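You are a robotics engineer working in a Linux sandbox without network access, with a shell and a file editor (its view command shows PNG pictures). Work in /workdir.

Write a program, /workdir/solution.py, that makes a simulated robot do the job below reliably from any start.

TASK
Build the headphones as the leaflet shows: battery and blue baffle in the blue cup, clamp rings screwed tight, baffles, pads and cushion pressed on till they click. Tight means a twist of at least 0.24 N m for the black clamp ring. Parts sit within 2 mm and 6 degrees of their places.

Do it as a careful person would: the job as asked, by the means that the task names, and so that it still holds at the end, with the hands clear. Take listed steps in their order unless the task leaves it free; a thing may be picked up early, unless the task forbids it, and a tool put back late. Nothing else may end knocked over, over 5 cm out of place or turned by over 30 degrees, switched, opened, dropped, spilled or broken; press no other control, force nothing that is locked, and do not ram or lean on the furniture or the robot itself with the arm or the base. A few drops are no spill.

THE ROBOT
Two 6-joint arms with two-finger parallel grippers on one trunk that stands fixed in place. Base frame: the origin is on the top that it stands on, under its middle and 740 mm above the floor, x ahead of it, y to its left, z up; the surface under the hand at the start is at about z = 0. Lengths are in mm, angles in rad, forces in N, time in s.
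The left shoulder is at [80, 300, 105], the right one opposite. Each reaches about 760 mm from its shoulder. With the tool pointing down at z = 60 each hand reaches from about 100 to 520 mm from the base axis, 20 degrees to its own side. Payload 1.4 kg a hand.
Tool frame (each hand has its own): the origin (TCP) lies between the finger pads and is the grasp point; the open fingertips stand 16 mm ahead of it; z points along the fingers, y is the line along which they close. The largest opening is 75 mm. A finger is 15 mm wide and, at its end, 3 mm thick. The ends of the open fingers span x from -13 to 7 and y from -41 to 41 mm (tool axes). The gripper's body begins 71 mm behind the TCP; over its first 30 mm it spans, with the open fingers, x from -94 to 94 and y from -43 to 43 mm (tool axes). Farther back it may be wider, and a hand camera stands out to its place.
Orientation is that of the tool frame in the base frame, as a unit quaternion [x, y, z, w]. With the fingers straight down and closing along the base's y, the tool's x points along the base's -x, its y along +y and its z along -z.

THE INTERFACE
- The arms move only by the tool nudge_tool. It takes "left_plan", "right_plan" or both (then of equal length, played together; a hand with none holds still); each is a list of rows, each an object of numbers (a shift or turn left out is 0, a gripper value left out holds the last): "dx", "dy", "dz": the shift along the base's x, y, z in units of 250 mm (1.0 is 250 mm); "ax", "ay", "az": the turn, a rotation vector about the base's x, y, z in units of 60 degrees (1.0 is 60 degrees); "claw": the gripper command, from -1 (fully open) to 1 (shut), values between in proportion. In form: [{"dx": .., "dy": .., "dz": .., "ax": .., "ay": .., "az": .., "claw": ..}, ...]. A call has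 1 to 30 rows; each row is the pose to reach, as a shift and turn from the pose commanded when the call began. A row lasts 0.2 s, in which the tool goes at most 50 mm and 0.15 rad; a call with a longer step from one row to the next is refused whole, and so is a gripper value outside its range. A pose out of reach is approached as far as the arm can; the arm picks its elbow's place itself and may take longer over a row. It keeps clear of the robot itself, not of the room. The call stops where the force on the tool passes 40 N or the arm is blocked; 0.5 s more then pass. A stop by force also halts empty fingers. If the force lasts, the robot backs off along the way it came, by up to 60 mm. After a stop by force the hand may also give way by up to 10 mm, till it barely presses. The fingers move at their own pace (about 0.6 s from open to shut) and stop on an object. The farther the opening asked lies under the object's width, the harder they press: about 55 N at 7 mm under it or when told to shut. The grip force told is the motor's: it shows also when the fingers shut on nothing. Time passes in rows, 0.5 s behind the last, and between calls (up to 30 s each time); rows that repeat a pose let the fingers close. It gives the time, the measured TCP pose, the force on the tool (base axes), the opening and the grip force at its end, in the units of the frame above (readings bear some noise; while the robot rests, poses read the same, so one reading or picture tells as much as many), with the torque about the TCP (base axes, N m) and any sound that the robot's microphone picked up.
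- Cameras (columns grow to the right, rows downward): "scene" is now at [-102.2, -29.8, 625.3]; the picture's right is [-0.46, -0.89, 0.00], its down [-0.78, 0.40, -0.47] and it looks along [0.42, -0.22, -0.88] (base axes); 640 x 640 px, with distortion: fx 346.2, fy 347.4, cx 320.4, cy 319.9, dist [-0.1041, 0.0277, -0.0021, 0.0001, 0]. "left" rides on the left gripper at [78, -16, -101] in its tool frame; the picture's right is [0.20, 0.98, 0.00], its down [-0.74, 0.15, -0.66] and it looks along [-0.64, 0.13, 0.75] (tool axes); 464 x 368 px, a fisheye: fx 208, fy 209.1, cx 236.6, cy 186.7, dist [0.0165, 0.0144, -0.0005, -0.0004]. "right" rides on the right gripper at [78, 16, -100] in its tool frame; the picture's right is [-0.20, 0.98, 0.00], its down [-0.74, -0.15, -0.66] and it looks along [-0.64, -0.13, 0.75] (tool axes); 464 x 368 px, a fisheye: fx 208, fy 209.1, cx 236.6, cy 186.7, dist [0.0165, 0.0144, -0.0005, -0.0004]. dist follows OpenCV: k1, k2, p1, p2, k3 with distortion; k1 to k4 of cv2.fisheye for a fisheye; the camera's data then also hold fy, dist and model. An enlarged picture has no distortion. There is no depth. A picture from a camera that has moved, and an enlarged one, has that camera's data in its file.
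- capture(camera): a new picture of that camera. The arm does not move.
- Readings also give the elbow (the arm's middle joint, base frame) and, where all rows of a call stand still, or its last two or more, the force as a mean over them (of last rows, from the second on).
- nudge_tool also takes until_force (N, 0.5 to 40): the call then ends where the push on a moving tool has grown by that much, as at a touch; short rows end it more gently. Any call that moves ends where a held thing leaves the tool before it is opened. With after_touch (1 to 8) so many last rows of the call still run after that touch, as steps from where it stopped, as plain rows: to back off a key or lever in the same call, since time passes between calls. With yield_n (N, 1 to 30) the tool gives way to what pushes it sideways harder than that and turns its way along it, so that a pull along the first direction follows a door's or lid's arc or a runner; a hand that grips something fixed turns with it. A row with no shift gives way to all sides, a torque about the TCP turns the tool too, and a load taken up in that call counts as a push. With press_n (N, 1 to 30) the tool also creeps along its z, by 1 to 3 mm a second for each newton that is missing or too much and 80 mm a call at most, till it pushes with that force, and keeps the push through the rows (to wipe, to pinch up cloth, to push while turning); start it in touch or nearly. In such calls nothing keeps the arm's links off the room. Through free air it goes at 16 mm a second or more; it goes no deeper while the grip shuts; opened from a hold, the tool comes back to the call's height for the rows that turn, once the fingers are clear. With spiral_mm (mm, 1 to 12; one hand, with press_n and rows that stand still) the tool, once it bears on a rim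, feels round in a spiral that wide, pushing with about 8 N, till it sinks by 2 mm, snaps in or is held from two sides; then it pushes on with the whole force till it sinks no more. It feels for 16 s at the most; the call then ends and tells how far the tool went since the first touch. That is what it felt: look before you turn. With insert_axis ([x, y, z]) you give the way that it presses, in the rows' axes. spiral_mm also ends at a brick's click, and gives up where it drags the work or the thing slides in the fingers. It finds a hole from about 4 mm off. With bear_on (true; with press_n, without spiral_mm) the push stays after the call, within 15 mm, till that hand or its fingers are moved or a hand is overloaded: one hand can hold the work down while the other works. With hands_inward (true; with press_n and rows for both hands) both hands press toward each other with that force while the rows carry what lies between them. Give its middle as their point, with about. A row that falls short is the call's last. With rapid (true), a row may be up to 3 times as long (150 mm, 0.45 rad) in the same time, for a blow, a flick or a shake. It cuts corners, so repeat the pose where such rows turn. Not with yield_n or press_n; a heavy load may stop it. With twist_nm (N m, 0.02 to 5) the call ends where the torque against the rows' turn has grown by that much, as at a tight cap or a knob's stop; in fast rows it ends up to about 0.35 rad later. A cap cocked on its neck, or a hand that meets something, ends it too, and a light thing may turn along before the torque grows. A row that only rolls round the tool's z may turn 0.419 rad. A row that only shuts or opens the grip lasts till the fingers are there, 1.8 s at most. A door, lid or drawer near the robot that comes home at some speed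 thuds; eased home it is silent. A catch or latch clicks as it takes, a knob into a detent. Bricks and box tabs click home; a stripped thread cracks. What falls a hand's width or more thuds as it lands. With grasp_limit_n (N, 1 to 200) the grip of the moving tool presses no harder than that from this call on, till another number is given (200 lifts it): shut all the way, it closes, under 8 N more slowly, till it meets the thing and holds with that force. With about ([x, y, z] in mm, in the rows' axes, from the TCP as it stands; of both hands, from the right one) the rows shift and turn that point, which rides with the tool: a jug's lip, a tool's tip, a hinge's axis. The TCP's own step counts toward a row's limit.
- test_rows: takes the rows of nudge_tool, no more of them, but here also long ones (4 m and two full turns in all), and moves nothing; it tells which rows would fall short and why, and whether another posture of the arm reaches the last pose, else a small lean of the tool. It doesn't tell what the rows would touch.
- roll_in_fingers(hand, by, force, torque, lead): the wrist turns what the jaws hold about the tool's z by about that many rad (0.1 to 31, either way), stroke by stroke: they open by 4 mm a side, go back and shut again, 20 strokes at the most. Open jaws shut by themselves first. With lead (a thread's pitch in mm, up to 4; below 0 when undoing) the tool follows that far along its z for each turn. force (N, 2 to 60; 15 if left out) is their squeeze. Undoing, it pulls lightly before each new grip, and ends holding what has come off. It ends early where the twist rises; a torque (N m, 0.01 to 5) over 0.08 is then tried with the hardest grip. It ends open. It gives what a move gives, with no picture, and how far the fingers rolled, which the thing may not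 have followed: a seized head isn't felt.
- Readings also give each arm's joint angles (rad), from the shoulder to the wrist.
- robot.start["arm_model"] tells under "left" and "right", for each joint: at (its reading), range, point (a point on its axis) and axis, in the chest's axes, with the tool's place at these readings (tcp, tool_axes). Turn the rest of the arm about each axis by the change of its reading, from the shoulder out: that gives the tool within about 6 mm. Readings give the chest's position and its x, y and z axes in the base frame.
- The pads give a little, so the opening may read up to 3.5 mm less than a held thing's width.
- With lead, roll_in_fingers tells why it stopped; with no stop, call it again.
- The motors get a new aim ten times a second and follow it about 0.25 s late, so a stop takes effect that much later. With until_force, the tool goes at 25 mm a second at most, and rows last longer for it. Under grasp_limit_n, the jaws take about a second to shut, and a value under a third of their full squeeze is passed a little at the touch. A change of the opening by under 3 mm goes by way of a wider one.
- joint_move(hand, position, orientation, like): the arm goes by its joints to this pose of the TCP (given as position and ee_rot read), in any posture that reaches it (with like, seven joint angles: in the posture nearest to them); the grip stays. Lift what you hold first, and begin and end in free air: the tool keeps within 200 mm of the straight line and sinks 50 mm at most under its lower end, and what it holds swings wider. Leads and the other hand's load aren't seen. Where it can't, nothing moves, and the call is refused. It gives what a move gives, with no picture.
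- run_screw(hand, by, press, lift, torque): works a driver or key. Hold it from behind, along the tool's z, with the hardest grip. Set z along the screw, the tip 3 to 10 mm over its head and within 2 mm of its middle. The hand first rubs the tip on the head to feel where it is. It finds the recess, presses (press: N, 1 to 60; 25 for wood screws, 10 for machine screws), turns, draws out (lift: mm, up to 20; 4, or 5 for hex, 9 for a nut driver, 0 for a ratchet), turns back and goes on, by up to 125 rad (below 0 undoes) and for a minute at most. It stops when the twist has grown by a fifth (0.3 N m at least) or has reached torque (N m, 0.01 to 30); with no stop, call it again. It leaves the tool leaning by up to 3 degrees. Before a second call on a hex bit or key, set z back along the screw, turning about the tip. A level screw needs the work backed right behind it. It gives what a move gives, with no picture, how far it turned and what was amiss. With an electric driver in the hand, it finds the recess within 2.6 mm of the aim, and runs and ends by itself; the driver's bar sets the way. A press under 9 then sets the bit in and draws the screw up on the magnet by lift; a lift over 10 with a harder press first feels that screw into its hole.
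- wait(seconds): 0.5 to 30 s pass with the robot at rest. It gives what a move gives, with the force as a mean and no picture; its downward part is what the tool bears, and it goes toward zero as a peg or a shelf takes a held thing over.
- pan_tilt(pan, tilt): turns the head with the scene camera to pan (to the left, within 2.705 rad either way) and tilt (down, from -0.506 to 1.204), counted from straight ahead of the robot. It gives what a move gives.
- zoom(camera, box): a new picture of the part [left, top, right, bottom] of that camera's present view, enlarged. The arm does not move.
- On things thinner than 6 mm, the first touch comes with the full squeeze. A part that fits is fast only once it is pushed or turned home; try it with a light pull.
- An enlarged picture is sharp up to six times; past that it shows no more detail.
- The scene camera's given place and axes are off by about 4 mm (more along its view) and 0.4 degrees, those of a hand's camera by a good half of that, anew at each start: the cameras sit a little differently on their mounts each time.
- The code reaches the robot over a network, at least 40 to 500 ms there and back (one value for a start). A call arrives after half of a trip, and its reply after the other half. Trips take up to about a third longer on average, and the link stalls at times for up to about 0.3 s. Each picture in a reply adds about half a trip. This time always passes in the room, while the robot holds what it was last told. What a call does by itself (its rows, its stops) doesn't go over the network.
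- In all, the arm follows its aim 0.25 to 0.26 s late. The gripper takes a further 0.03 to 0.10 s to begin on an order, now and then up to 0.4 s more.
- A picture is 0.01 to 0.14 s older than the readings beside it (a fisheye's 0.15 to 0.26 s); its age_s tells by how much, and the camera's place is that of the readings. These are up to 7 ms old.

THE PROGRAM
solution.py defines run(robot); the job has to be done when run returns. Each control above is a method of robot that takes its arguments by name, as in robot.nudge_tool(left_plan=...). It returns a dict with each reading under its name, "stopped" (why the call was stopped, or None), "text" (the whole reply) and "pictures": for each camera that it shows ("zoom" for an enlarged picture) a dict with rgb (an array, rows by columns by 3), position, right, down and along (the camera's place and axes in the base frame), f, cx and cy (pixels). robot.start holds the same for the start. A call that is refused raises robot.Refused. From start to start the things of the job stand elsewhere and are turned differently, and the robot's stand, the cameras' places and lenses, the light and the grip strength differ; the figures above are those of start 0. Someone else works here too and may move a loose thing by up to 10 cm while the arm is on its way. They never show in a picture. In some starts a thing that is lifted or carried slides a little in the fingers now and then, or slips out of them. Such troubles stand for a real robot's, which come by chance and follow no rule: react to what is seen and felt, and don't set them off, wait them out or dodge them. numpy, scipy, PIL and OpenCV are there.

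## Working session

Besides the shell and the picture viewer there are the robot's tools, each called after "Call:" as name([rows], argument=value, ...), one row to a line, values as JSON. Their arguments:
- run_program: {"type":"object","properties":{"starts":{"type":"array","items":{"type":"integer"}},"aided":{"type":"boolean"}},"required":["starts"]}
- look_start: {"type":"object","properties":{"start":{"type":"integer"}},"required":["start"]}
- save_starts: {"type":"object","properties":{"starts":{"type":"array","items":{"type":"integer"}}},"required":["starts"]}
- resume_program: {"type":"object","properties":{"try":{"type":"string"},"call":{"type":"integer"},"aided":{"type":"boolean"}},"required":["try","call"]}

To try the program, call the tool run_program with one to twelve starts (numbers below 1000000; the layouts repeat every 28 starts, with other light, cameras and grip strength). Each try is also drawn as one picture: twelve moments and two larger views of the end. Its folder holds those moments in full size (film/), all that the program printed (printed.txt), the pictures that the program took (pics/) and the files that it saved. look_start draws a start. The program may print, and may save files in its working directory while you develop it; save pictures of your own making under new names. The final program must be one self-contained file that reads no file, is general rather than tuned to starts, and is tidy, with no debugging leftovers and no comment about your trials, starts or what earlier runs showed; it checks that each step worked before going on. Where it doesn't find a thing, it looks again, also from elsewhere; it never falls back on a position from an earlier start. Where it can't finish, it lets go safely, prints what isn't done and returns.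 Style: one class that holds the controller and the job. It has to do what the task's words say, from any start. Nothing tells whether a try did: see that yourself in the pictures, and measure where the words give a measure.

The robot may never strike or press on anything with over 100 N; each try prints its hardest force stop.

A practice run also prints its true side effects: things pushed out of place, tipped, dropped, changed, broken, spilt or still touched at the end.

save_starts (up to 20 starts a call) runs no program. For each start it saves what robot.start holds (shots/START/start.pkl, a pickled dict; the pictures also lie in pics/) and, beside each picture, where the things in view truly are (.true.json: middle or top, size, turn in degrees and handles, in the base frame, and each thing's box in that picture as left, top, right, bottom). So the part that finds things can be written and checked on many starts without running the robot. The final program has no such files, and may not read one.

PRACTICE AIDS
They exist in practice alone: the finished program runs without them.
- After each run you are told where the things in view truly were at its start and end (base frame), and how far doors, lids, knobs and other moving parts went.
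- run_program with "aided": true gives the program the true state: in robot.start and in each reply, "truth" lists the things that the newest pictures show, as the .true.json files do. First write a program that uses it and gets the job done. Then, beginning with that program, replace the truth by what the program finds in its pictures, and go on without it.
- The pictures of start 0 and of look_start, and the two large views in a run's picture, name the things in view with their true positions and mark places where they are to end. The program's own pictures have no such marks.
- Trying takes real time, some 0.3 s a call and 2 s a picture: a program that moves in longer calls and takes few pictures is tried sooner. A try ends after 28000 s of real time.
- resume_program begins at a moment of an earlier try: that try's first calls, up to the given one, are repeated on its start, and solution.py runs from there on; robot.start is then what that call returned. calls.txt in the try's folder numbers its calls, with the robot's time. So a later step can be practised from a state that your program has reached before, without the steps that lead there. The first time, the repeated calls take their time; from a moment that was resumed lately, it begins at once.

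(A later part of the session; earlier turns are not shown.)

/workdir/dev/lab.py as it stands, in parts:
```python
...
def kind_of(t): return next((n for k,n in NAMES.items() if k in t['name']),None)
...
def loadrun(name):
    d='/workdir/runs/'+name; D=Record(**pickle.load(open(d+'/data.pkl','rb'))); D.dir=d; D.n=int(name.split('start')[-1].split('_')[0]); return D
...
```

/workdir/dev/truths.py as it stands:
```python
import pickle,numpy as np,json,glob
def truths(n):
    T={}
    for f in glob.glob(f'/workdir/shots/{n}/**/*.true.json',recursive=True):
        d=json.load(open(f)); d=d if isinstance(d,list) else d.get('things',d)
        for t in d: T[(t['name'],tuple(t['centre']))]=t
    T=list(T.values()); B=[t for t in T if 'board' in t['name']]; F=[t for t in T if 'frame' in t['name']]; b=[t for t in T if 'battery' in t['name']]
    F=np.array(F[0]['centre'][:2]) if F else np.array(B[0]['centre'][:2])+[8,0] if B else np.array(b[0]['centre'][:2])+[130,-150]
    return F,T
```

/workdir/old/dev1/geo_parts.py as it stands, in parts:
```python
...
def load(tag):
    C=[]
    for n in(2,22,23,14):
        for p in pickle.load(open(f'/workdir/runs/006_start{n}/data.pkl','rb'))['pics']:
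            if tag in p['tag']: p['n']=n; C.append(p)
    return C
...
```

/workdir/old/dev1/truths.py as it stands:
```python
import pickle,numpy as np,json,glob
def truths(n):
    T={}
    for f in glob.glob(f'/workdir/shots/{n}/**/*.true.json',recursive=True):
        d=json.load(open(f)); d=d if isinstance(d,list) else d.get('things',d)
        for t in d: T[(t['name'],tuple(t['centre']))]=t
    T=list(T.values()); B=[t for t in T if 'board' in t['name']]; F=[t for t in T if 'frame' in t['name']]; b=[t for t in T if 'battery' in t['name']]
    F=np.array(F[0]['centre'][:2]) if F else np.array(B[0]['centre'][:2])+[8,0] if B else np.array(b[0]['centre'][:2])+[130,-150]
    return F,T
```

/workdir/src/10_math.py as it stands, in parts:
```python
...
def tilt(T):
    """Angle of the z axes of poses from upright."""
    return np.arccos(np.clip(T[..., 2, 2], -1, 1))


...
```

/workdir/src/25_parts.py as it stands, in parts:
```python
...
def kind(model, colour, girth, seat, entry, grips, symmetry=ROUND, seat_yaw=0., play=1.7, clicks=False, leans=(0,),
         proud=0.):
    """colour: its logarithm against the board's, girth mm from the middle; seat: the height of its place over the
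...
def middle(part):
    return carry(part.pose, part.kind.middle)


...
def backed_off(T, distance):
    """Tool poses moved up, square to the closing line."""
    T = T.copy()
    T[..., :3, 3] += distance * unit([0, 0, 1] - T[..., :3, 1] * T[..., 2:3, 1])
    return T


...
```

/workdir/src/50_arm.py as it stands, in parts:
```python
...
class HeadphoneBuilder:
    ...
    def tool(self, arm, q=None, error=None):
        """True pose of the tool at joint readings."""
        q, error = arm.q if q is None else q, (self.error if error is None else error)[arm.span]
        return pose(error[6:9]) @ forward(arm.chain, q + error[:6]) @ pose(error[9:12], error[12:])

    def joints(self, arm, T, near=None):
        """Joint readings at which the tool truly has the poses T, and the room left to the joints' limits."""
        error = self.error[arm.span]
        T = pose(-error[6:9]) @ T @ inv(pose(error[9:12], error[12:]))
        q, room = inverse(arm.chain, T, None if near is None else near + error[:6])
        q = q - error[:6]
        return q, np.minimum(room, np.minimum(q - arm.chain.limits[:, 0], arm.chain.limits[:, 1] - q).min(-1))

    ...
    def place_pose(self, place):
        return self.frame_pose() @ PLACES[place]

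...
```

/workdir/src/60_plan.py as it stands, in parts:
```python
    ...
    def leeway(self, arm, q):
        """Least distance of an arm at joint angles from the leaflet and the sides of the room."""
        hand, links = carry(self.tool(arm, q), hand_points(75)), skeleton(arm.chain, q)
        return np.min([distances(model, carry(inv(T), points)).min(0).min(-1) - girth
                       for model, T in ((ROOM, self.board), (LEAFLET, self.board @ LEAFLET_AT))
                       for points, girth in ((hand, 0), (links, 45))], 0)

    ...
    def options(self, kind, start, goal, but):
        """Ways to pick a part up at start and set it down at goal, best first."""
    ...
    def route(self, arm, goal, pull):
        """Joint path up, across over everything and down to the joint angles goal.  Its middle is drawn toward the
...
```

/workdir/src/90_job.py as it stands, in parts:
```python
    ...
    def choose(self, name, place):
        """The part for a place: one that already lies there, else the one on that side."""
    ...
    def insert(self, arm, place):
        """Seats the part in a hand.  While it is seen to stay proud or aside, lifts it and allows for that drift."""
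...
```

Call:
run_program(starts=[58,61,70,59,56,63], aided=true)

```text
start 58: the program ran to its end; ended at 160 s after 95 calls; force stops 0; side effects: none; picture: runs/029_start58/film.png
truly, at the start (base frame, mm): pouch battery middle [228.0, 215.0, 17.0], turned -86.0 degrees; radio module middle [376.0, -297.0, 17.0], turned 75.0 degrees; felt disc middle [159.0, 228.0, 4.0], turned 141.0 degrees; gold driver middle [321.0, 276.0, 20.0], turned -94.0 degrees; steel grille middle [308.0, 353.0, 19.0], turned -90.0 degrees; felt disc middle [59.0, -142.0, 4.0], turned -51.0 degrees; gold driver middle [454.0, -211.0, 20.0], turned -102.0 degrees; steel grille middle [308.0, -223.0, 19.0], turned -90.0 degrees; blue baffle middle [171.0, 39.0, 14.0], turned -140.0 degrees; black clamp ring middle [429.0, 387.0, 20.0], turned -70.0 degrees; brown ear pad middle [424.0, 269.0, 27.0], turned 31.0 degrees; red baffle middle [234.0, -137.0, 18.0], turned -11.0 degrees; black clamp ring middle [537.0, -204.0, 14.0], turned -144.0 degrees; brown ear pad middle [481.0, -348.0, 23.0], turned -147.0 degrees; headband cushion middle [332.0, -354.0, 20.0], turned -128.0 degrees; headphone frame middle [358.0, 65.0, 28.0], turned -90.0 degrees
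truly, at the end (base frame, mm): pouch battery middle [288.0, 131.0, 20.0], turned -90.0 degrees; radio module middle [376.0, -297.0, 17.0], turned 75.0 degrees; felt disc middle [159.0, 228.0, 4.0], turned 141.0 degrees; gold driver middle [321.0, 276.0, 20.0], turned -94.0 degrees; steel grille middle [308.0, 353.0, 19.0], turned -90.0 degrees; gold driver middle [454.0, -211.0, 20.0], turned -102.0 degrees; steel grille middle [308.0, -223.0, 19.0], turned -90.0 degrees; blue baffle middle [171.0, 39.0, 14.0], turned -140.0 degrees; black clamp ring middle [429.0, 387.0, 20.0], turned -70.0 degrees; brown ear pad middle [424.0, 269.0, 27.0], turned 31.0 degrees; red baffle middle [234.0, -137.0, 18.0], turned -11.0 degrees; black clamp ring middle [537.0, -204.0, 14.0], turned -144.0 degrees; brown ear pad middle [481.0, -348.0, 23.0], turned -147.0 degrees; headband cushion middle [332.0, -354.0, 20.0], turned -128.0 degrees
Gave up, as no way for the arm to get there.  Not done: module (red), felt (red), felt (blue), blue baffle (blue), red baffle (red), driver (red), driver (blue), grille (blue), grille (red), ring (red), screw (red), ring (blue), screw (blue), pad (blue), pad (red), cushion (band)

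start 61: the program ran to its end; ended at 1519 s after 747 calls; force stops 0; side effects: none; picture: runs/029_start61/film.png
truly, at the start (base frame, mm): radio module middle [257.0, -15.0, 17.0], turned 45.0 degrees; felt disc middle [29.0, 566.0, 4.0], turned 98.0 degrees; gold driver middle [129.0, 210.0, 13.0], turned 119.0 degrees; steel grille middle [258.0, 503.0, 19.0], turned -90.0 degrees; felt disc middle [276.0, -182.0, 16.0], turned -21.0 degrees; gold driver middle [369.0, -124.0, 20.0], turned -27.0 degrees; steel grille middle [258.0, -73.0, 19.0], turned -90.0 degrees; blue baffle middle [268.0, 403.0, 18.0], turned -90.0 degrees; black clamp ring middle [208.0, 608.0, 20.0], turned -124.0 degrees; brown ear pad middle [384.0, 405.0, 27.0], turned -90.0 degrees; red baffle middle [-11.0, 142.0, 6.0], turned 109.0 degrees; black clamp ring middle [498.0, -159.0, 8.0], turned -29.0 degrees; brown ear pad middle [384.0, 25.0, 27.0], turned -90.0 degrees; headband cushion middle [492.0, -94.0, 17.0], turned 149.0 degrees; grey work board middle [300.0, 215.0, 16.0], turned -90.0 degrees; headphone frame middle [308.0, 215.0, 28.0], turned -90.0 degrees
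truly, at the end (base frame, mm): gold driver middle [239.0, 274.0, 46.0], turned -139.0 degrees; steel grille middle [258.0, 503.0, 19.0], turned -90.0 degrees; gold driver middle [237.0, 148.0, 43.0], turned -3.0 degrees; steel grille middle [258.0, -73.0, 19.0], turned -90.0 degrees; blue baffle middle [239.0, 280.0, 40.0], turned 179.0 degrees; brown ear pad middle [384.0, 405.0, 27.0], turned -90.0 degrees; red baffle middle [237.0, 148.0, 40.0], turned 124.0 degrees; black clamp ring middle [498.0, -159.0, 8.0], turned -29.0 degrees; brown ear pad middle [384.0, 25.0, 27.0], turned -90.0 degrees; headband cushion middle [492.0, -94.0, 17.0], turned 149.0 degrees; headphone frame middle [308.0, 213.0, 28.0], turned -91.0 degrees; grey work board middle [300.0, 215.0, 16.0], turned -90.0 degrees
Gave up, as the driver is not where it was.  Not done: driver (blue), grille (blue), grille (red), ring (red), screw (red), ring (blue), screw (blue), pad (blue), pad (red), cushion (band)

start 70: the program ran to its end; ended at 216 s after 123 calls; force stops 0; side effects: none; picture: runs/029_start70/film.png
truly, at the start (base frame, mm): pouch battery middle [228.0, 215.0, 17.0], turned -86.0 degrees; radio module middle [188.0, -102.0, 16.0], turned -36.0 degrees; gold driver middle [412.0, 457.0, 20.0], turned -13.0 degrees; steel grille middle [308.0, 353.0, 19.0], turned -90.0 degrees; felt disc middle [210.0, -337.0, 15.0], turned 13.0 degrees; gold driver middle [152.0, 56.0, 8.0], turned 76.0 degrees; steel grille middle [308.0, -223.0, 19.0], turned -90.0 degrees; blue baffle middle [95.0, 161.0, 6.0], turned -179.0 degrees; black clamp ring middle [450.0, 369.0, 20.0], turned -21.0 degrees; brown ear pad middle [407.0, 263.0, 27.0], turned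 17.0 degrees; red baffle middle [318.0, -123.0, 18.0], turned -90.0 degrees; black clamp ring middle [320.0, -287.0, 20.0], turned 175.0 degrees; brown ear pad middle [571.0, -273.0, 15.0], turned -39.0 degrees; headband cushion middle [375.0, -352.0, 21.0], turned 124.0 degrees; headphone frame middle [358.0, 65.0, 28.0], turned -90.0 degrees; grey work board middle [350.0, 65.0, 16.0], turned -90.0 degrees
truly, at the end (base frame, mm): pouch battery middle [288.0, 131.0, 20.0], turned -90.0 degrees; radio module middle [288.0, -1.0, 20.0], turned -90.0 degrees; felt disc middle [210.0, -337.0, 15.0], turned 13.0 degrees; gold driver middle [152.0, 56.0, 8.0], turned 76.0 degrees; steel grille middle [308.0, -223.0, 19.0], turned -90.0 degrees; red baffle middle [318.0, -123.0, 18.0], turned -90.0 degrees; black clamp ring middle [320.0, -287.0, 20.0], turned 175.0 degrees; brown ear pad middle [571.0, -273.0, 15.0], turned -39.0 degrees; headband cushion middle [375.0, -352.0, 21.0], turned 124.0 degrees
Gave up, as no way for the arm to get there.  Not done: felt (red), felt (blue), blue baffle (blue), red baffle (red), driver (red), driver (blue), grille (blue), grille (red), ring (red), screw (red), ring (blue), screw (blue), pad (blue), pad (red), cushion (band)

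start 59: the program ran to its end; ended at 163 s after 132 calls; force stops 0; side effects: none; picture: runs/029_start59/film.png
truly, at the start (base frame, mm): pouch battery middle [228.0, 15.0, 17.0], turned -86.0 degrees; radio module middle [134.0, -433.0, 5.0], turned -144.0 degrees; felt disc middle [130.0, 10.0, 4.0], turned -33.0 degrees; gold driver middle [267.0, 260.0, 20.0], turned 119.0 degrees; steel grille middle [308.0, 153.0, 19.0], turned -90.0 degrees; felt disc middle [151.0, -280.0, 4.0], turned -17.0 degrees; gold driver middle [415.0, -437.0, 20.0], turned 141.0 degrees; steel grille middle [308.0, -423.0, 19.0], turned -90.0 degrees; blue baffle middle [318.0, 53.0, 18.0], turned -90.0 degrees; black clamp ring middle [471.0, 190.0, 20.0], turned 77.0 degrees; brown ear pad middle [434.0, 55.0, 27.0], turned -90.0 degrees; red baffle middle [299.0, -329.0, 18.0], turned 162.0 degrees; black clamp ring middle [517.0, -503.0, 17.0], turned 119.0 degrees; brown ear pad middle [434.0, -325.0, 27.0], turned -90.0 degrees; headband cushion middle [382.0, -540.0, 27.0], turned -90.0 degrees; headphone frame middle [358.0, -135.0, 28.0], turned -90.0 degrees
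truly, at the end (base frame, mm): pouch battery middle [288.0, -69.0, 20.0], turned -90.0 degrees; felt disc middle [130.0, 10.0, 4.0], turned -33.0 degrees; felt disc middle [151.0, -280.0, 4.0], turned -17.0 degrees; gold driver middle [415.0, -437.0, 20.0], turned 141.0 degrees; steel grille middle [308.0, -423.0, 19.0], turned -90.0 degrees; blue baffle middle [318.0, 53.0, 18.0], turned -90.0 degrees; brown ear pad middle [434.0, 55.0, 27.0], turned -90.0 degrees; red baffle middle [299.0, -329.0, 18.0], turned 162.0 degrees; brown ear pad middle [434.0, -325.0, 27.0], turned -90.0 degrees; headband cushion middle [382.0, -540.0, 27.0], turned -90.0 degrees
Gave up, as no way for the arm to get there.  Not done: felt (red), felt (blue), blue baffle (blue), red baffle (red), driver (red), driver (blue), grille (blue), grille (red), ring (red), screw (red), ring (blue), screw (blue), pad (blue), pad (red), cushion (band)

start 56: the program ran to its end; ended at 1089 s after 629 calls; force stops 0; side effects: none; picture: runs/029_start56/film.png
truly, at the start (base frame, mm): pouch battery middle [228.0, -85.0, 17.0], turned -86.0 degrees; radio module middle [116.0, -478.0, 5.0], turned -71.0 degrees; felt disc middle [360.0, 124.0, 16.0], turned 75.0 degrees; gold driver middle [178.0, 72.0, 13.0], turned -75.0 degrees; steel grille middle [308.0, 53.0, 19.0], turned -90.0 degrees; felt disc middle [483.0, -510.0, 16.0], turned 173.0 degrees; gold driver middle [179.0, -602.0, 13.0], turned 138.0 degrees; steel grille middle [308.0, -523.0, 19.0], turned -90.0 degrees; blue baffle middle [318.0, -47.0, 18.0], turned -90.0 degrees; black clamp ring middle [442.0, 74.0, 20.0], turned -153.0 degrees; brown ear pad middle [434.0, -45.0, 27.0], turned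 -90.0 degrees; red baffle middle [186.0, -273.0, 17.0], turned 89.0 degrees; black clamp ring middle [401.0, -574.0, 20.0], turned 81.0 degrees; brown ear pad middle [434.0, -425.0, 27.0], turned -90.0 degrees; headband cushion middle [304.0, -621.0, 28.0], turned -147.0 degrees; headphone frame middle [358.0, -235.0, 28.0], turned -90.0 degrees
truly, at the end (base frame, mm): steel grille middle [286.0, -170.0, 49.0], turned -101.0 degrees; steel grille middle [288.0, -303.0, 49.0], turned -154.0 degrees; blue baffle middle [287.0, -171.0, 40.0], turned -140.0 degrees; black clamp ring middle [287.0, -171.0, 47.0], turned 125.0 degrees; brown ear pad middle [287.0, -171.0, 53.0], turned -33.0 degrees; red baffle middle [288.0, -303.0, 40.0], turned 37.0 degrees; black clamp ring middle [288.0, -303.0, 47.0], turned -95.0 degrees; brown ear pad middle [288.0, -303.0, 53.0], turned -88.0 degrees; headband cushion middle [461.0, -235.0, 28.0], turned -90.0 degrees; headphone frame middle [357.0, -236.0, 28.0], turned -90.0 degrees; grey work board middle [350.0, -235.0, 16.0], turned -90.0 degrees
The headphones are built.

start 63: the program ran to its end; ended at 1746 s after 979 calls; force stops 0; side effects: none; picture: runs/029_start63/film.png
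truly, at the start (base frame, mm): pouch battery middle [228.0, 115.0, 17.0], turned -86.0 degrees; radio module middle [334.0, -421.0, 17.0], turned -72.0 degrees; felt disc middle [123.0, 166.0, 4.0], turned -49.0 degrees; gold driver middle [249.0, 362.0, 20.0], turned 69.0 degrees; steel grille middle [308.0, 253.0, 19.0], turned -90.0 degrees; felt disc middle [188.0, -417.0, 15.0], turned 141.0 degrees; gold driver middle [554.0, -371.0, 8.0], turned 65.0 degrees; steel grille middle [308.0, -323.0, 19.0], turned -90.0 degrees; blue baffle middle [318.0, 153.0, 18.0], turned -90.0 degrees; black clamp ring middle [182.0, 19.0, 17.0], turned 37.0 degrees; brown ear pad middle [486.0, 266.0, 27.0], turned 174.0 degrees; red baffle middle [318.0, -223.0, 18.0], turned -90.0 degrees; black clamp ring middle [179.0, -202.0, 16.0], turned 146.0 degrees; brown ear pad middle [434.0, -225.0, 27.0], turned -90.0 degrees; headband cushion middle [450.0, -430.0, 28.0], turned 57.0 degrees; headphone frame middle [358.0, -35.0, 28.0], turned -90.0 degrees
truly, at the end (base frame, mm): gold driver middle [287.0, 28.0, 43.0], turned 71.0 degrees; steel grille middle [287.0, 28.0, 49.0], turned -120.0 degrees; gold driver middle [281.0, -215.0, 21.0], turned -74.0 degrees; steel grille middle [281.0, -215.0, 27.0], turned 118.0 degrees; blue baffle middle [287.0, 29.0, 40.0], turned -90.0 degrees; black clamp ring middle [182.0, 19.0, 17.0], turned 37.0 degrees; brown ear pad middle [486.0, 266.0, 27.0], turned 174.0 degrees; red baffle middle [281.0, -215.0, 18.0], turned 103.0 degrees; black clamp ring middle [281.0, -215.0, 28.0], turned -49.0 degrees; brown ear pad middle [434.0, -225.0, 27.0], turned -90.0 degrees; headband cushion middle [450.0, -430.0, 28.0], turned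 57.0 degrees
Gave up, as the ring does not go into its place.  Not done: ring (red), screw (red), ring (blue), screw (blue), pad (blue), pad (red), cushion (band)
```

```bash
cd /workdir; dev/lg 029_start58 'XXX' 170 | head -75
```

```text
[0 0] STEP prepare cpu 0
[5 3] frame [349.09 66.6 ] 0.21 0.91
[12 14] frame [348.77 66.08] 0.22 0.89
[16 24] fingers left False [0 0 0.] 0.56
[19 28] fingers left True [0.89 -1.08 -0.68] 0.96
[20 28] fix c red True 0.94 427 [-10.9 -10.5 1.9] 4.5 F [0.3 -0 -0 ]
[21 28] fix W red True 0.84 447 [0.1 0.2 -0 ] 0.1 F [0.5 -0.1 0 ]
[24 34] fix c blue True 0.94 337 [1 -2.2 0.5] 0.2 F [0.5 -0 0.1]
[25 34] fix W blue True 0.76 429 [-0.3 0.2 -0.1] 0.5 F [0.5 -0.1 -0.1]
[28 38] fix c red True 0.93 292 [0.6 1.3 -0.6] 0.4 F [0.5 -0.1 -0 ]
[29 38] fix W red True 0.71 350 [-0.2 -0.1 0.1] 0.4 F [0.5 -0.1 0 ]
[35 55] fingers right False [0 0 0.] 0.43
[38 58] fingers right False [0 0 0.] 0.55
[41 63] fingers right True [0.64 2.3 0.27] 0.85
[42 63] fix c red True 0.69 254 [-2 -15.6 -6 ] 5.1 F [0.7 -0.1 0 ]
[43 63] fix W red True 0.75 373 [0.4 0.7 -0.3] 0.6 F [0.9 -0 0.3]
[46 68] fix c blue True 0.94 294 [0.2 -2.9 -4.1] 0.5 F [0.9 0.1 0.4]
[47 68] fix W blue True 0.78 410 [-0.2 0.1 0.2] 0.3 F [0.9 0.1 0.5]
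[50 73] fix c red True 0.90 284 [-1.4 1.5 -0.9] 0.5 F [0.9 0.1 0.5]
[51 73] fix W red True 0.67 374 [0 -0.2 0 ] 0.3 F [0.9 0.1 0.5]
[61 81] survey 7 views; missing {} []
[62 102] STEP assemble battery blue cpu 23
[66 112] see battery left 0.80 [-2.8 0.4 -2.8 0.2 1.2 0.2] tilt 0 dz -2.5
[66 112] option left cost 1.4 pick 0.4 pitch 0.00 at [218 215 17.] stop None
[68 114] see battery left 0.70 [-0.1 0.6 -2 -1 0.2 0.3] tilt 1 dz -2.4
[73 120] held 0.74 [-0.3 0 -0.5 -0.5 0.4 0.3] 25.0
[76 123] fix W blue True 0.83 223 [1.3 0.7 1.4] 0.4 F [0.8 0 0.6]
[77 123] fix c blue True 0.89 199 [-0.1 0.2 -0.5] 0.1 F [0.9 0 0.5]
[77 123] off 0.76 [-0.9 0.7 13.1 -0.2 0.3 0.5]
[79 125] fix c blue True 0.88 185 [0.2 0.4 0.3] 0.0 F [0.8 0 0.6]
[79 125] off 0.74 [-0.9 0.5 8 0.2 0.2 0 ]
[81 132] fix c blue True 0.87 168 [0.1 0.1 0.4] 0.1 F [0.8 -0 0.6]
[81 132] off 0.90 [-0.3 0 0.5 0 0 -0.1]
[86 139] fix c blue True 0.94 362 [-0.2 -1.5 -0.1] 0.2 F [0.9 0.4 0.7]
[86 139] EXAMINE battery False 0.79 [-0.5 0.9 1.7 -0.1 0.1 -0.3] [([288, 131, 20], 0)]
[89 144] fix W blue True 0.86 466 [0.6 -1 1.6] 0.3 F [0.7 0.6 0.7]
[90 144] fix c blue True 0.94 325 [0.3 -0.6 -0.6] 0.2 F [0.7 0.6 0.7]
[90 144] EXAMINE battery True 0.72 [-0.1 0.2 -0 0 0 -0.2] [([288, 131, 20], 0)]
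[91 146] STEP assemble module red cpu 25
[94 154] SETBACK no way for the arm to get there ['approach', 'approach']
[94 154] SETBACK no way for the arm to get there ['approach', 'approach']
[94 154] SETBACK no way for the arm to get there ['approach', 'approach']
[94 154] SETBACK no way for the arm to get there ['approach', 'approach']
[94 154] SETBACK no way for the arm to get there ['approach', 'approach']
[94 154] SETBACK no way for the arm to get there ['approach', 'approach']
[94 154] SETBACK no way for the arm to get there ['approach', 'approach']
[94 154] SETBACK no way for the arm to get there ['approach', 'approach']
[94 154] STEP withdraw cpu 28
[94 154] END cpu 28 [('module', 'red')]
```

```bash
cd /workdir; cat > dev/offl.py <<'E'
import sys; sys.path.insert(0,'/workdir/dev')
from lab import *
def from_ck(run,k=-1):
    fs=sorted(glob.glob('/workdir/runs/%s/ck/*.pkl'%run),key=lambda f:float(os.path.basename(f)[:-4])); st=pickle.load(open(fs[k],'rb'))
    b=HeadphoneBuilder.__new__(HeadphoneBuilder); st.pop('scene'); b.__dict__.update(st); D=loadrun(run)
    for p in b.loose: p.kind=KINDS[p.name]
    return b,D
E
python3 - <<'E'
import sys; sys.path.insert(0,'/workdir/dev')
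from offl import *
for run in '029_start58','029_start70','029_start59':
    b,D=from_ck(run); name,place=b.steps[0]
    for a,q in zip(b.arms,D.log[-1]['q']): a.q=q
    part=b.choose(name,place); print(run,name,middle(part),np.degrees(tilt(part.pose)),[b.tool(a)[:3,3] for a in b.arms])
    opts=b.options(part.kind,part.pose,b.place_pose(place)@part.kind.seat,part); print(len(opts),[(o.arm.name,round(o.cost,1)) for o in opts[:4]])
    for o in opts[:2]:
        goal,room=b.joints(o.arm,backed_off(o.pose,o.rise)); print(goal,room,o.arm.q)
        for pull in 0,80,-80,160:
            path=b.route(o.arm,goal,pull); print(pull,b.leeway(o.arm,path).round())
E
dev/lg 029_start70 ' fix ' 170 | tail -14;  dev/lg 029_start59 ' fix ' 170 | tail -22
```

```text
029_start58 module [ 367.4  -290.95   17.09] 1.816309489723531 [array([ 59.44, 529.03, 124.94]), array([ 265.34, -404.57,  125.68])]
8 [('right', np.float64(1.1)), ('right', np.float64(1.4)), ('right', np.float64(2.7)), ('right', np.float64(3.2))]
[ 0.17  0.19  1.8   1.08  1.58 -1.07] 0.3637913143210696 [-0.48 -0.04  1.84  1.25  1.59  0.03]
0 [ 17.  11.   5.   0.  -3.  -7.  -9. -10. -11.  -6.   1.   9.  19.  31.  44.  52.  59.  67.  78.  88.  92.  97. 104. 111. 119. 127. 135. 143. 151. 157. 157. 144. 134. 128. 124. 121. 120. 121. 124. 128. 134.]
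80 [ 16.   9.   3.  -2.  -6.  -9. -12. -13. -14.  -6.   3.  14.  26.  38.  52.  66.  73.  80.  86.  93. 101. 105. 105. 107. 110. 114. 119. 125. 131. 138. 145. 151. 157. 157. 150. 139. 131. 126. 123. 121. 121. 122. 124.
 128. 134.]
-80 [ 17.  10.   5.   0.  -3.  -6.  -8.  -9.  -7.  -6.  -3.   0.   5.   9.  28.  24.  36.  42.  51.  63.  72.  79.  89.  96. 106. 115. 124. 110.  90.  76.  58.  44.  45.  46.  49.  53.  58.  66.  76.  87. 101. 116. 134.]
160 [ 16.   9.   2.  -3.  -7. -10. -13. -14. -15.  -5.   6.  18.  31.  45.  58.  73.  87.  94. 100. 106. 111. 116. 121. 119. 117. 117. 117. 118. 121. 124. 129. 134. 140. 145. 151. 157. 157. 151. 139. 132. 126. 123. 121.
 120. 121. 124. 128. 134.]
[ 0.06  0.11  1.86  1.03  1.4  -1.18] 0.417899738187846 [-0.48 -0.04  1.84  1.25  1.59  0.03]
0 [ 17.  11.   6.   1.  -3.  -6.  -8. -10. -10.  -5.   1.   8.  17.  28.  41.  48.  53.  60.  69.  76.  77.  79.  83.  87.  93.  99. 106. 113. 119. 124. 124. 124. 124. 124. 123. 123. 122. 122. 121. 120. 120.]
80 [ 17.  10.   4.  -1.  -5.  -9. -11. -12. -13.  -5.   4.  14.  24.  36.  49.  63.  69.  74.  80.  86.  93.  93.  91.  90.  91.  93.  95.  99. 104. 109. 114. 119. 124. 124. 124. 124. 124. 124. 123. 123. 122. 122. 121.
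 120. 120.]
-80 [ 17.  10.   4.  -0.  -4.  -7.  -9. -10.  -9.  -6.  -3.   0.   5.   9.   9.  25.  26.  34.  45.  59.  63.  64.  70.  74.  81.  88.  95. 102. 108. 114. 120. 124. 124. 124. 124. 124. 123. 123. 122. 122. 121. 120. 120.]
160 [ 16.   9.   3.  -2.  -6. -10. -12. -13. -14.  -4.   6.  18.  30.  43.  56.  70.  84.  90.  96. 101. 106. 110. 112. 108. 104. 101.  99.  99.  99. 101. 103. 107. 111. 115. 120. 124. 124. 124. 124. 124. 124. 123. 123.
 122. 122. 121. 120. 120.]
029_start70 felt [ 208.97 -337.09   16.55] 35.329471986514974 [array([ 58.27, 529.23, 126.21]), array([ 260.28, -408.37,  125.16])]
28 [('right', np.float64(2.6)), ('right', np.float64(2.9)), ('right', np.float64(3.0)), ('right', np.float64(3.4))]
[-0.74 -0.07  2.26  1.32  1.34  1.24] 0.19491123299640023 [-0.45 -0.03  1.85  1.32  1.6   0.  ]
0 [ 16.   9.   3.  -2.  -6.  -9. -12. -13. -14. -17. -20. -23. -26. -28. -30. -30. -29. -26. -23. -18. -13. -19. -26. -31. -35. -38. -38. -36. -35. -32. -28. -22. -15. -10.  -7.  -3.   2.   8.]
80 [ 16.   9.   4.  -1.  -6.  -9. -11. -13. -14. -12. -10.  -8.  -5.  -3.   0.   3.   5.   7.   9.  10.  11.  12.  12.   4.  -7. -17. -25. -32. -38. -38. -36. -35. -32. -27. -22. -15.  -9.  -7.  -3.   2.   8.]
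-80 [ 16.   9.   3.  -2.  -6. -10. -12. -14. -15. -20. -26. -35. -45. -57. -70. -97. -52. -54. -51. -57. -85. -64. -49. -43. -42. -41. -40. -39. -37. -37. -36. -34. -31. -27. -21. -14.  -9.  -7.  -3.   2.   8.]
160 [ 16.   9.   4.  -1.  -5.  -9. -11. -13. -14.  -9.  -4.   2.   7.  13.  19.  24.  28.  31.  33.  33.  33.  32.  31.  30.  29.  24.  12.   0. -11. -21. -30. -38. -38. -36. -34. -32. -27. -22. -15.  -9.  -7.  -3.   2.
   8.]
[-0.58 -0.13  2.23  1.34  1.49  1.4 ] 0.1795082081393975 [-0.45 -0.03  1.85  1.32  1.6   0.  ]
0 [ 16.   9.   3.  -2.  -6.  -9. -12. -13. -14. -15. -17. -18. -18. -18. -16. -14. -10.  -5.   1.   8.  13.   7.   2.  -2.  -5.  -8.  -7.  -6.  -3.   0.   4.   8.  14.  20.  27.  35.  44.  48.]
80 [ 16.   9.   3.  -2.  -6.  -9. -12. -13. -14. -11.  -8.  -4.  -0.   4.   9.  14.  18.  22.  25.  29.  32.  34.  37.  27.  18.  10.   3.  -3.  -8.  -7.  -6.  -3.   0.   4.   8.  13.  20.  27.  35.  44.  48.]
-80 [ 16.   9.   3.  -2.  -6. -10. -12. -14. -15. -20. -24. -30. -38. -46. -57. -71. -69. -81. -51. -65. -45. -29. -16. -13. -12. -11.  -9.  -8.  -7.  -6.  -5.  -2.   1.   5.   9.  14.  20.  27.  35.  44.  48.]
160 [ 16.   9.   3.  -2.  -6.  -9. -12. -13. -14.  -9.  -2.   5.  12.  19.  26.  32.  38.  42.  46.  48.  50.  51.  52.  53.  53.  46.  35.  25.  15.   7.  -1.  -8.  -7.  -6.  -3.   0.   4.   8.  14.  20.  27.  35.  44.
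  48.]
029_start59 felt [ 155.81 -284.15    6.42] 7.029028151979961 [array([287.63, 330.55, 125.5 ]), array([  59.99, -529.89,  123.97])]
4 [('right', np.float64(7.6)), ('right', np.float64(7.8)), ('right', np.float64(9.6)), ('right', np.float64(9.7))]
[-0.19 -0.47  2.46  1.23  1.5   0.59] 0.27275952718210084 [-1.59  0.    1.82  1.29  1.56 -0.01]
0 [ 79.  85.  93. 105. 120. 140. 163. 189. 217. 242. 263. 270. 269. 271. 274. 276. 276.]
80 [ 79.  92. 110. 130. 154. 179. 204. 227. 247. 263. 276. 285. 292. 299. 298. 289. 282. 276. 276.]
-80 [ 79.  76.  72.  71.  72.  77.  89. 108. 134. 167. 198. 229. 247. 252. 264. 277. 290. 300. 291. 283. 276.]
160 [ 79.  97. 119. 145. 174. 204. 233. 259. 280. 291. 297. 300. 301. 304. 308. 308. 308. 312. 301. 287. 276. 276.]
[ 0.29 -0.5   2.46  1.23  1.46 -0.76] 0.27158700503360067 [-1.59  0.    1.82  1.29  1.56 -0.01]
0 [ 79.  82.  85.  89.  94. 101. 109. 118. 128. 140. 151. 163. 177. 192. 210. 228. 248. 269. 287. 285. 275. 268. 264. 263. 263. 264. 267. 269. 273. 276. 279. 283. 283.]
80 [ 79.  86.  93. 101. 111. 122. 134. 147. 161. 176. 192. 205. 218. 232. 246. 260. 274. 289. 302. 316. 326. 330. 327. 319. 312. 306. 301. 297. 293. 290. 288. 286. 284. 283. 283. 283.]
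-80 [ 79.  78.  76.  75.  74.  74.  74.  76.  80.  85.  91.  97. 106. 117. 131. 147. 166. 187. 210. 234. 247. 246. 244. 238. 237. 240. 246. 253. 261. 269. 277. 286. 294. 301. 308. 298. 290. 283.]
160 [ 79.  89.  99. 111. 125. 139. 155. 172. 190. 208. 226. 244. 259. 274. 288. 299. 308. 317. 326. 336. 345. 355. 358. 357. 356. 356. 356. 352. 344. 334. 325. 317. 309. 302. 296. 291. 287. 283. 283.]
[111 181] off 0.89 [-0.2 0.7 7.9 0 0.1 0 ]
[113 188] off 0.86 [-0.1 0.1 -0.2 -0 0.1 -0 ]
[118 194] EXAMINE module True 0.95 [-0.2 0.3 -0 0 -0 0.3] [([288, -1, 20], 0)]
[119 196] STEP assemble felt red cpu 20
[122 206] SETBACK no way for the arm to get there ['approach', 'approach']
[122 206] SETBACK no way for the arm to get there ['approach', 'approach']
[122 206] SETBACK no way for the arm to get there ['approach', 'approach']
[122 206] SETBACK no way for the arm to get there ['approach', 'approach']
[122 206] SETBACK no way for the arm to get there ['approach', 'approach']
[122 206] SETBACK no way for the arm to get there ['approach', 'approach']
[122 206] SETBACK no way for the arm to get there ['approach', 'approach']
[122 206] SETBACK no way for the arm to get there ['approach', 'approach']
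[122 206] STEP withdraw cpu 26
[122 206] END cpu 26 [('felt', 'red')]
[118 157] ! test left hand would fall short: row 12, 13 (row 12: the arm would meet the other arm; short by 4.0 mm and 0.0 rad; no clear posture reaches the last pose fro
[118 157] SETBACK no way for the arm to get there ['approach', 'approach']
[119 157] ! test left hand would fall short: row 11 (row 11: the arm would meet the other arm; short by 37.0 mm and 0.0 rad; no clear posture reaches the last pose from h
[120 157] ! test left hand would fall short: row 12, 13 (row 12: the arm would meet the other arm; short by 13.0 mm and 0.017 rad; no clear posture reaches the last pose 
[121 157] ! test left hand would fall short: row 13 (row 13: the arm would meet the other arm; short by 38.0 mm and 0.0 rad; no clear posture reaches the last pose from h
[121 157] SETBACK no way for the arm to get there ['approach', 'approach']
[122 157] ! test left hand would fall short: row 13, 14 (row 13: the arm would meet the other arm; short by 11.0 mm and 0.0 rad; no clear posture reaches the last pose fr
[123 157] ! test left hand would fall short: row 12, 13 (row 12: the arm would meet the other arm; short by 4.0 mm and 0.0 rad; no clear posture reaches the last pose fro
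[123 157] SETBACK no way for the arm to get there ['approach', 'approach']
[124 157] ! test left hand would fall short: row 11 (row 11: the arm would meet the other arm; short by 37.0 mm and 0.0 rad; no clear posture reaches the last pose from h
[125 157] ! test left hand would fall short: row 12, 13 (row 12: the arm would meet the other arm; short by 13.0 mm and 0.017 rad; no clear posture reaches the last pose 
[126 157] ! test left hand would fall short: row 13 (row 13: the arm would meet the other arm; short by 38.0 mm and 0.0 rad; no clear posture reaches the last pose from h
[126 157] SETBACK no way for the arm to get there ['approach', 'approach']
[127 157] ! test left hand would fall short: row 13, 14 (row 13: the arm would meet the other arm; short by 11.0 mm and 0.0 rad; no clear posture reaches the last pose fr
[128 157] ! test left hand would fall short: row 12, 13 (row 12: the arm would meet the other arm; short by 4.0 mm and 0.0 rad; no clear posture reaches the last pose fro
[128 157] SETBACK no way for the arm to get there ['approach', 'approach']
[129 157] ! test left hand would fall short: row 11 (row 11: the arm would meet the other arm; short by 37.0 mm and 0.0 rad; no clear posture reaches the last pose from h
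[130 157] ! test left hand would fall short: row 12, 13 (row 12: the arm would meet the other arm; short by 13.0 mm and 0.017 rad; no clear posture reaches the last pose 
[131 157] ! test left hand would fall short: row 13 (row 13: the arm would meet the other arm; short by 38.0 mm and 0.0 rad; no clear posture reaches the last pose from h
[131 157] SETBACK no way for the arm to get there ['approach', 'approach']
[131 157] STEP withdraw cpu 22
[131 157] END cpu 22 [('felt', 'red')]
```

```bash
cd /workdir; dev/lg 029_start59 ' fix \| off ' 250 | awk '/STEP assemble felt/{f=1} f' | head -12; cat runs/006_start7/reach.txt 2>/dev/null | head -40; python3 - <<'E'
import sys; sys.path.insert(0,'/workdir/dev')
from truths import truths
from lab import *
for n in range(28):
    F,T=truths(n); s=''
    for t in T:
        if kind_of(t):
            d=[norm(np.array(t['centre'][:2])-[80,y]) for y in (300,-300)]
            if min(d)<170 or min(d)>400 or abs(t['centre'][0])<60: s+=' %s(%d,%d)r%d'%(kind_of(t).replace(' ','_'),*t['centre'][:2],min(d))
    print(n,F,sum(bool(kind_of(t)) for t in T),s)
E
```

```text
[103 143] STEP assemble felt red cpu 19
[104 143] ! test right hand would fall short: row 10, 11 (row 10: the arm would meet the robot's body; short by 10.0 mm and 0.087 rad; no clear posture reaches the last pose fro
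[105 143] ! test right hand would fall short: row 9, 10, 11 (row 9: the arm would meet the robot's body; short by 6.0 mm and 0.017 rad; no clear posture reaches the last pose fr
[106 143] ! test right hand would fall short: row 8, 9, 10 (row 8: the arm would meet the robot's body; short by 8.0 mm and 0.017 rad; no clear posture reaches the last pose fro
[106 143] SETBACK no way for the arm to get there ['approach', 'approach']
[111 152] see felt right 0.92 [-6.6 1.1 -1.9 -4.3 -5.6 0 ] tilt 0 dz 0.6
[114 157] ! test left hand would fall short: row 13 (row 13: the arm would meet the other arm; short by 38.0 mm and 0.0 rad; no clear posture reaches the last pose from here; it
[115 157] ! test left hand would fall short: row 11 (row 11: the arm would meet the other arm; short by 37.0 mm and 0.0 rad; no clear posture reaches the last pose from here; it
[116 157] ! test left hand would fall short: row 12, 13 (row 12: the arm would meet the other arm; short by 13.0 mm and 0.017 rad; no clear posture reaches the last pose from he
[116 157] SETBACK no way for the arm to get there ['approach', 'approach']
[117 157] ! test left hand would fall short: row 13, 14 (row 13: the arm would meet the other arm; short by 11.0 mm and 0.0 rad; no clear posture reaches the last pose from here
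[118 157] ! test left hand would fall short: row 12, 13 (row 12: the arm would meet the other arm; short by 4.0 mm and 0.0 rad; no clear posture reaches the last pose from here;
0 90 ["row 2, 3 (row 2: the arm would meet the robot's body; short by 23.0 mm and 0.0 rad; no clear posture reaches the last pose from here; it does with the", 'every row is in reach', "row 2, 3 (row 2: the arm would meet the robot's body; short by 10.0 mm and 0.087 rad; no clear posture reaches the last pose from here; it does with t", "row 2, 3 (row 2: the arm would meet the robot's body; short by 9.0 mm and 0.087 rad; no clear posture reaches the last pose from here; it does with th", "row 2, 3 (row 2: the arm would meet the robot's body; short by 12.0 mm and 0.157 rad; no clear posture reaches the last pose from here; it does with t"]
0 110 ["row 3 (row 3: the arm would meet the robot's body; short by 71.0 mm and 0.0 rad; no clear posture reaches the last pose from here; it does with the to", 'every row is in reach', 'every row is in reach', 'every row is in reach', "row 3 (row 3: the arm would meet the robot's body; short by 62.0 mm and 0.0 rad; no clear posture reaches the last pose from here; it does with the to"]
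0 130 ["row 3 (row 3: the arm would meet the robot's body; short by 54.0 mm and 0.0 rad; no clear posture reaches the last pose from here; it does with the to", 'every row is in reach', 'every row is in reach', 'every row is in reach', 'every row is in reach']
0 150 ['every row is in reach', 'every row is in reach', 'every row is in reach', 'every row is in reach', 'every row is in reach']
0 170 ['every row is in reach', 'every row is in reach', 'every row is in reach', 'every row is in reach', 'every row is in reach']
-1.2 90 ["row 2, 3 (row 2: the arm would meet the robot's body; short by 54.0 mm and 0.0 rad; no clear posture reaches the last pose from here)", "row 2, 3 (row 2: the arm would meet the robot's body; short by 11.0 mm and 0.07 rad; no clear posture reaches the last pose from here; it does with th", "row 2, 3 (row 2: the arm would meet the robot's body; short by 35.0 mm and 0.332 rad; no clear posture reaches the last pose from here)", "row 2, 3 (row 2: the arm would meet the robot's body; short by 41.0 mm and 0.384 rad; no clear posture reaches the last pose from here)", "row 2, 3 (row 2: the arm would meet the robot's body; short by 43.0 mm and 0.541 rad; no clear posture reaches the last pose from here)"]
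-1.2 110 ["row 2, 3 (row 2: the arm would meet the robot's body; short by 35.0 mm and 0.0 rad; no clear posture reaches the last pose from here)", 'every row is in reach', "row 2, 3 (row 2: the arm would meet the robot's body; short by 20.0 mm and 0.227 rad; no clear posture reaches the last pose from here; it does with t", "row 2, 3 (row 2: the arm would meet the robot's body; short by 23.0 mm and 0.244 rad; no clear posture reaches the last pose from here)", "row 2, 3 (row 2: the arm would meet the robot's body; short by 23.0 mm and 0.332 rad; no clear posture reaches the last pose from here)"]
-1.2 130 ["row 2, 3 (row 2: the arm would meet the robot's body; short by 16.0 mm and 0.0 rad; no clear posture reaches the last pose from here; it does with the", 'every row is in reach', "row 2, 3 (row 2: the arm would meet the robot's body; short by 4.0 mm and 0.052 rad; no clear posture reaches the last pose from here; it does with th", "row 3 (row 3: the arm would meet the robot's body; short by 69.0 mm and 0.035 rad; no clear posture reaches the last pose from here)", "row 2, 3 (row 2: the arm would meet the robot's body; short by 6.0 mm and 0.105 rad; no clear posture reaches the last pose from here)"]
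-1.2 150 ["row 3 (row 3: the arm would meet the robot's body; short by 67.0 mm and 0.0 rad; no clear posture reaches the last pose from here; it does with the to", 'every row is in reach', 'every row is in reach', "row 3 (row 3: the arm would meet the robot's body; short by 57.0 mm and 0.0 rad; no clear posture reaches the last pose from here; it does with the to", "row 3 (row 3: the arm would meet the robot's body; short by 55.0 mm and 0.0 rad; no clear posture reaches the last pose from here; it does with the to"]
-1.2 170 ["row 3 (row 3: the arm would meet the robot's body; short by 42.0 mm and 0.0 rad; no clear posture reaches the last pose from here; it does with the to", 'every row is in reach', 'every row is in reach', "row 3 (row 3: the arm would meet the robot's body; short by 21.0 mm and 0.0 rad; no clear posture reaches the last pose from here; it does with the to", "row 3 (row 3: the arm would meet the robot's body; short by 4.0 mm and 0.0 rad; no clear posture reaches the last pose from here; it does with the too"]
1.2 90 ["row 3 (row 3: the arm would meet the robot's body; short by 64.0 mm and 0.0 rad; no clear posture reaches the last pose from here; it does with the to", "row 3 (row 3: the arm would meet the robot's body; short by 69.0 mm and 0.0 rad; no clear posture reaches the last pose from here)", "row 2, 3 (row 2: the arm would meet the robot's body; short by 3.0 mm and 0.035 rad; no clear posture reaches the last pose from here)", "row 3 (row 3: the arm would meet the robot's body; short by 70.0 mm and 0.017 rad; no clear posture reaches the last pose from here; it does with the ", 'row 2, 3 (row 2: joint 6 at its end (1 is at the shoulder); short by 69.0 mm and 1.885 rad; no clear posture reaches the last pose from here)']
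1.2 110 ["row 3 (row 3: the arm would meet the robot's body; short by 38.0 mm and 0.0 rad; no clear posture reaches the last pose from here; it does with the to", "row 3 (row 3: the arm would meet the robot's body; short by 67.0 mm and 0.0 rad; no clear posture reaches the last pose from here; it does with the to", "row 3 (row 3: the arm would meet the robot's body; short by 61.0 mm and 0.0 rad; no clear posture reaches the last pose from here)", "row 3 (row 3: the arm would meet the robot's body; short by 27.0 mm and 0.0 rad; no clear posture reaches the last pose from here; it does with the to", 'row 2, 3 (row 2: joint 6 at its end (1 is at the shoulder); short by 62.0 mm and 1.902 rad; no clear posture reaches the last pose from here)']
1.2 130 ['every row is in reach', 'every row is in reach', "row 3 (row 3: the arm would meet the robot's body; short by 25.0 mm and 0.0 rad; no clear posture reaches the last pose from here; it does with the to", 'every row is in reach', 'row 2, 3 (row 2: joint 6 at its end (1 is at the shoulder); short by 53.0 mm and 1.92 rad; no clear posture reaches the last pose from here; it does w']
1.2 150 ['every row is in reach', 'every row is in reach', 'every row is in reach', 'every row is in reach', 'row 2, 3 (row 2: joint 6 at its end (1 is at the shoulder); short by 45.0 mm and 1.937 rad; no clear posture reaches the last pose from here; it does ']
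1.2 170 ['every row is in reach', 'every row is in reach', 'every row is in reach', 'every row is in reach', 'row 2, 3 (row 2: joint 6 at its end (1 is at the shoulder); short by 36.0 mm and 1.937 rad; no clear posture reaches the last pose from here; it does ']
0 [ 358. -235.] 15  felt(483,-510)r454 ring(442,74)r426 pad(434,-45)r436 red_baffle(186,-273)r109 ring(401,-574)r422
1 [308.  65.] 15  battery(178,215)r129 ring(506,-283)r426
2 [358.  65.] 15  felt(159,228)r106 felt(59,-142)r159 ring(537,-204)r466 pad(481,-348)r403
3 [ 358. -135.] 15  module(134,-433)r143 felt(151,-280)r73 ring(471,190)r406 pad(434,55)r430 ring(517,-503)r481
4 [358.  65.] 15  felt(215,294)r135 felt(127,-162)r145 pad(487,382)r415 cushion(495,-256)r417
5 [308. 215.] 14  felt(29,566)r270 driver(129,210)r102 red_baffle(-11,142)r182 ring(498,-159)r441 pad(384,25)r409 cushion(492,-94)r460
6 [358.  15.] 15  felt(129,-219)r94 driver(226,-375)r164 ring(140,164)r148
7 [358. -35.] 15  felt(123,166)r140 felt(188,-417)r159 driver(554,-371)r479 pad(486,266)r407 ring(179,-202)r139
8 [358. -35.] 15  driver(170,-159)r167 ring(440,124)r400 pad(482,242)r406 pad(568,-365)r492
9 [358. 165.] 15  battery(228,315)r148 felt(178,214)r130 blue_baffle(63,447)r147 pad(434,-25)r448
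10 [358. 165.] 15  battery(228,315)r148 ring(168,-157)r167 pad(438,-109)r405 cushion(489,-251)r411
11 [ 358. -235.] 15  module(422,-529)r411 felt(181,-322)r103 driver(132,-171)r139 pad(457,-31)r463 pad(365,-648)r449 cushion(540,-599)r548
12 [358.  65.] 15  driver(173,179)r152 felt(235,-341)r160 driver(484,-194)r417 cushion(553,-212)r481
13 [358.  65.] 14  ring(158,208)r120 red_baffle(596,-258)r517
14 [358.  65.] 14  felt(210,-337)r135 blue_baffle(95,161)r139 pad(571,-273)r491
15 [358. -35.] 15  felt(217,223)r157 blue_baffle(223,359)r154 ring(145,-195)r123 pad(555,-325)r475 cushion(495,-430)r434
16 [358. 165.] 14  battery(228,315)r148 felt(215,-207)r163 blue_baffle(147,172)r144 ring(498,456)r446 pad(434,-25)r448 cushion(539,-225)r465
17 [ 308. -285.] 14  felt(420,15)r443 driver(108,-459)r161 red_baffle(48,-566)r267 pad(282,-698)r446 cushion(480,-553)r473
18 [ 358. -235.] 15  felt(178,-229)r121 felt(436,-515)r415 pad(434,-45)r436 ring(437,-607)r470 cushion(499,-598)r514
19 [ 358. -235.] 15  module(142,-162)r151 pad(443,-33)r450 ring(134,-423)r134 pad(311,-634)r406 cushion(460,-545)r452
20 [358. -35.] 14 
21 [ 358. -135.] 15  module(136,-364)r85 blue_baffle(90,-165)r135 ring(199,240)r133 ring(560,-454)r504
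22 [358.  65.] 15  module(177,201)r138 driver(176,382)r126 ring(486,-315)r406 pad(451,-124)r410
23 [358. -35.] 15  module(175,-174)r157 felt(193,-380)r138 ring(162,232)r106 cushion(482,-420)r419
24 [358.  65.] 14  felt(6,-148)r169 driver(540,-197)r471 blue_baffle(130,177)r132 cushion(226,-322)r147
25 [358. 165.] 15  battery(228,315)r148 felt(100,153)r148 driver(461,-151)r409 pad(431,-9)r455 cushion(569,-123)r520
26 [358. 165.] 15  battery(228,315)r148 driver(136,442)r152 cushion(514,-245)r437
27 [358. 165.] 15  battery(228,315)r148 driver(199,213)r147 driver(164,-187)r140 red_baffle(97,162)r139 pad(434,-25)r448 cushion(513,-244)r436
```

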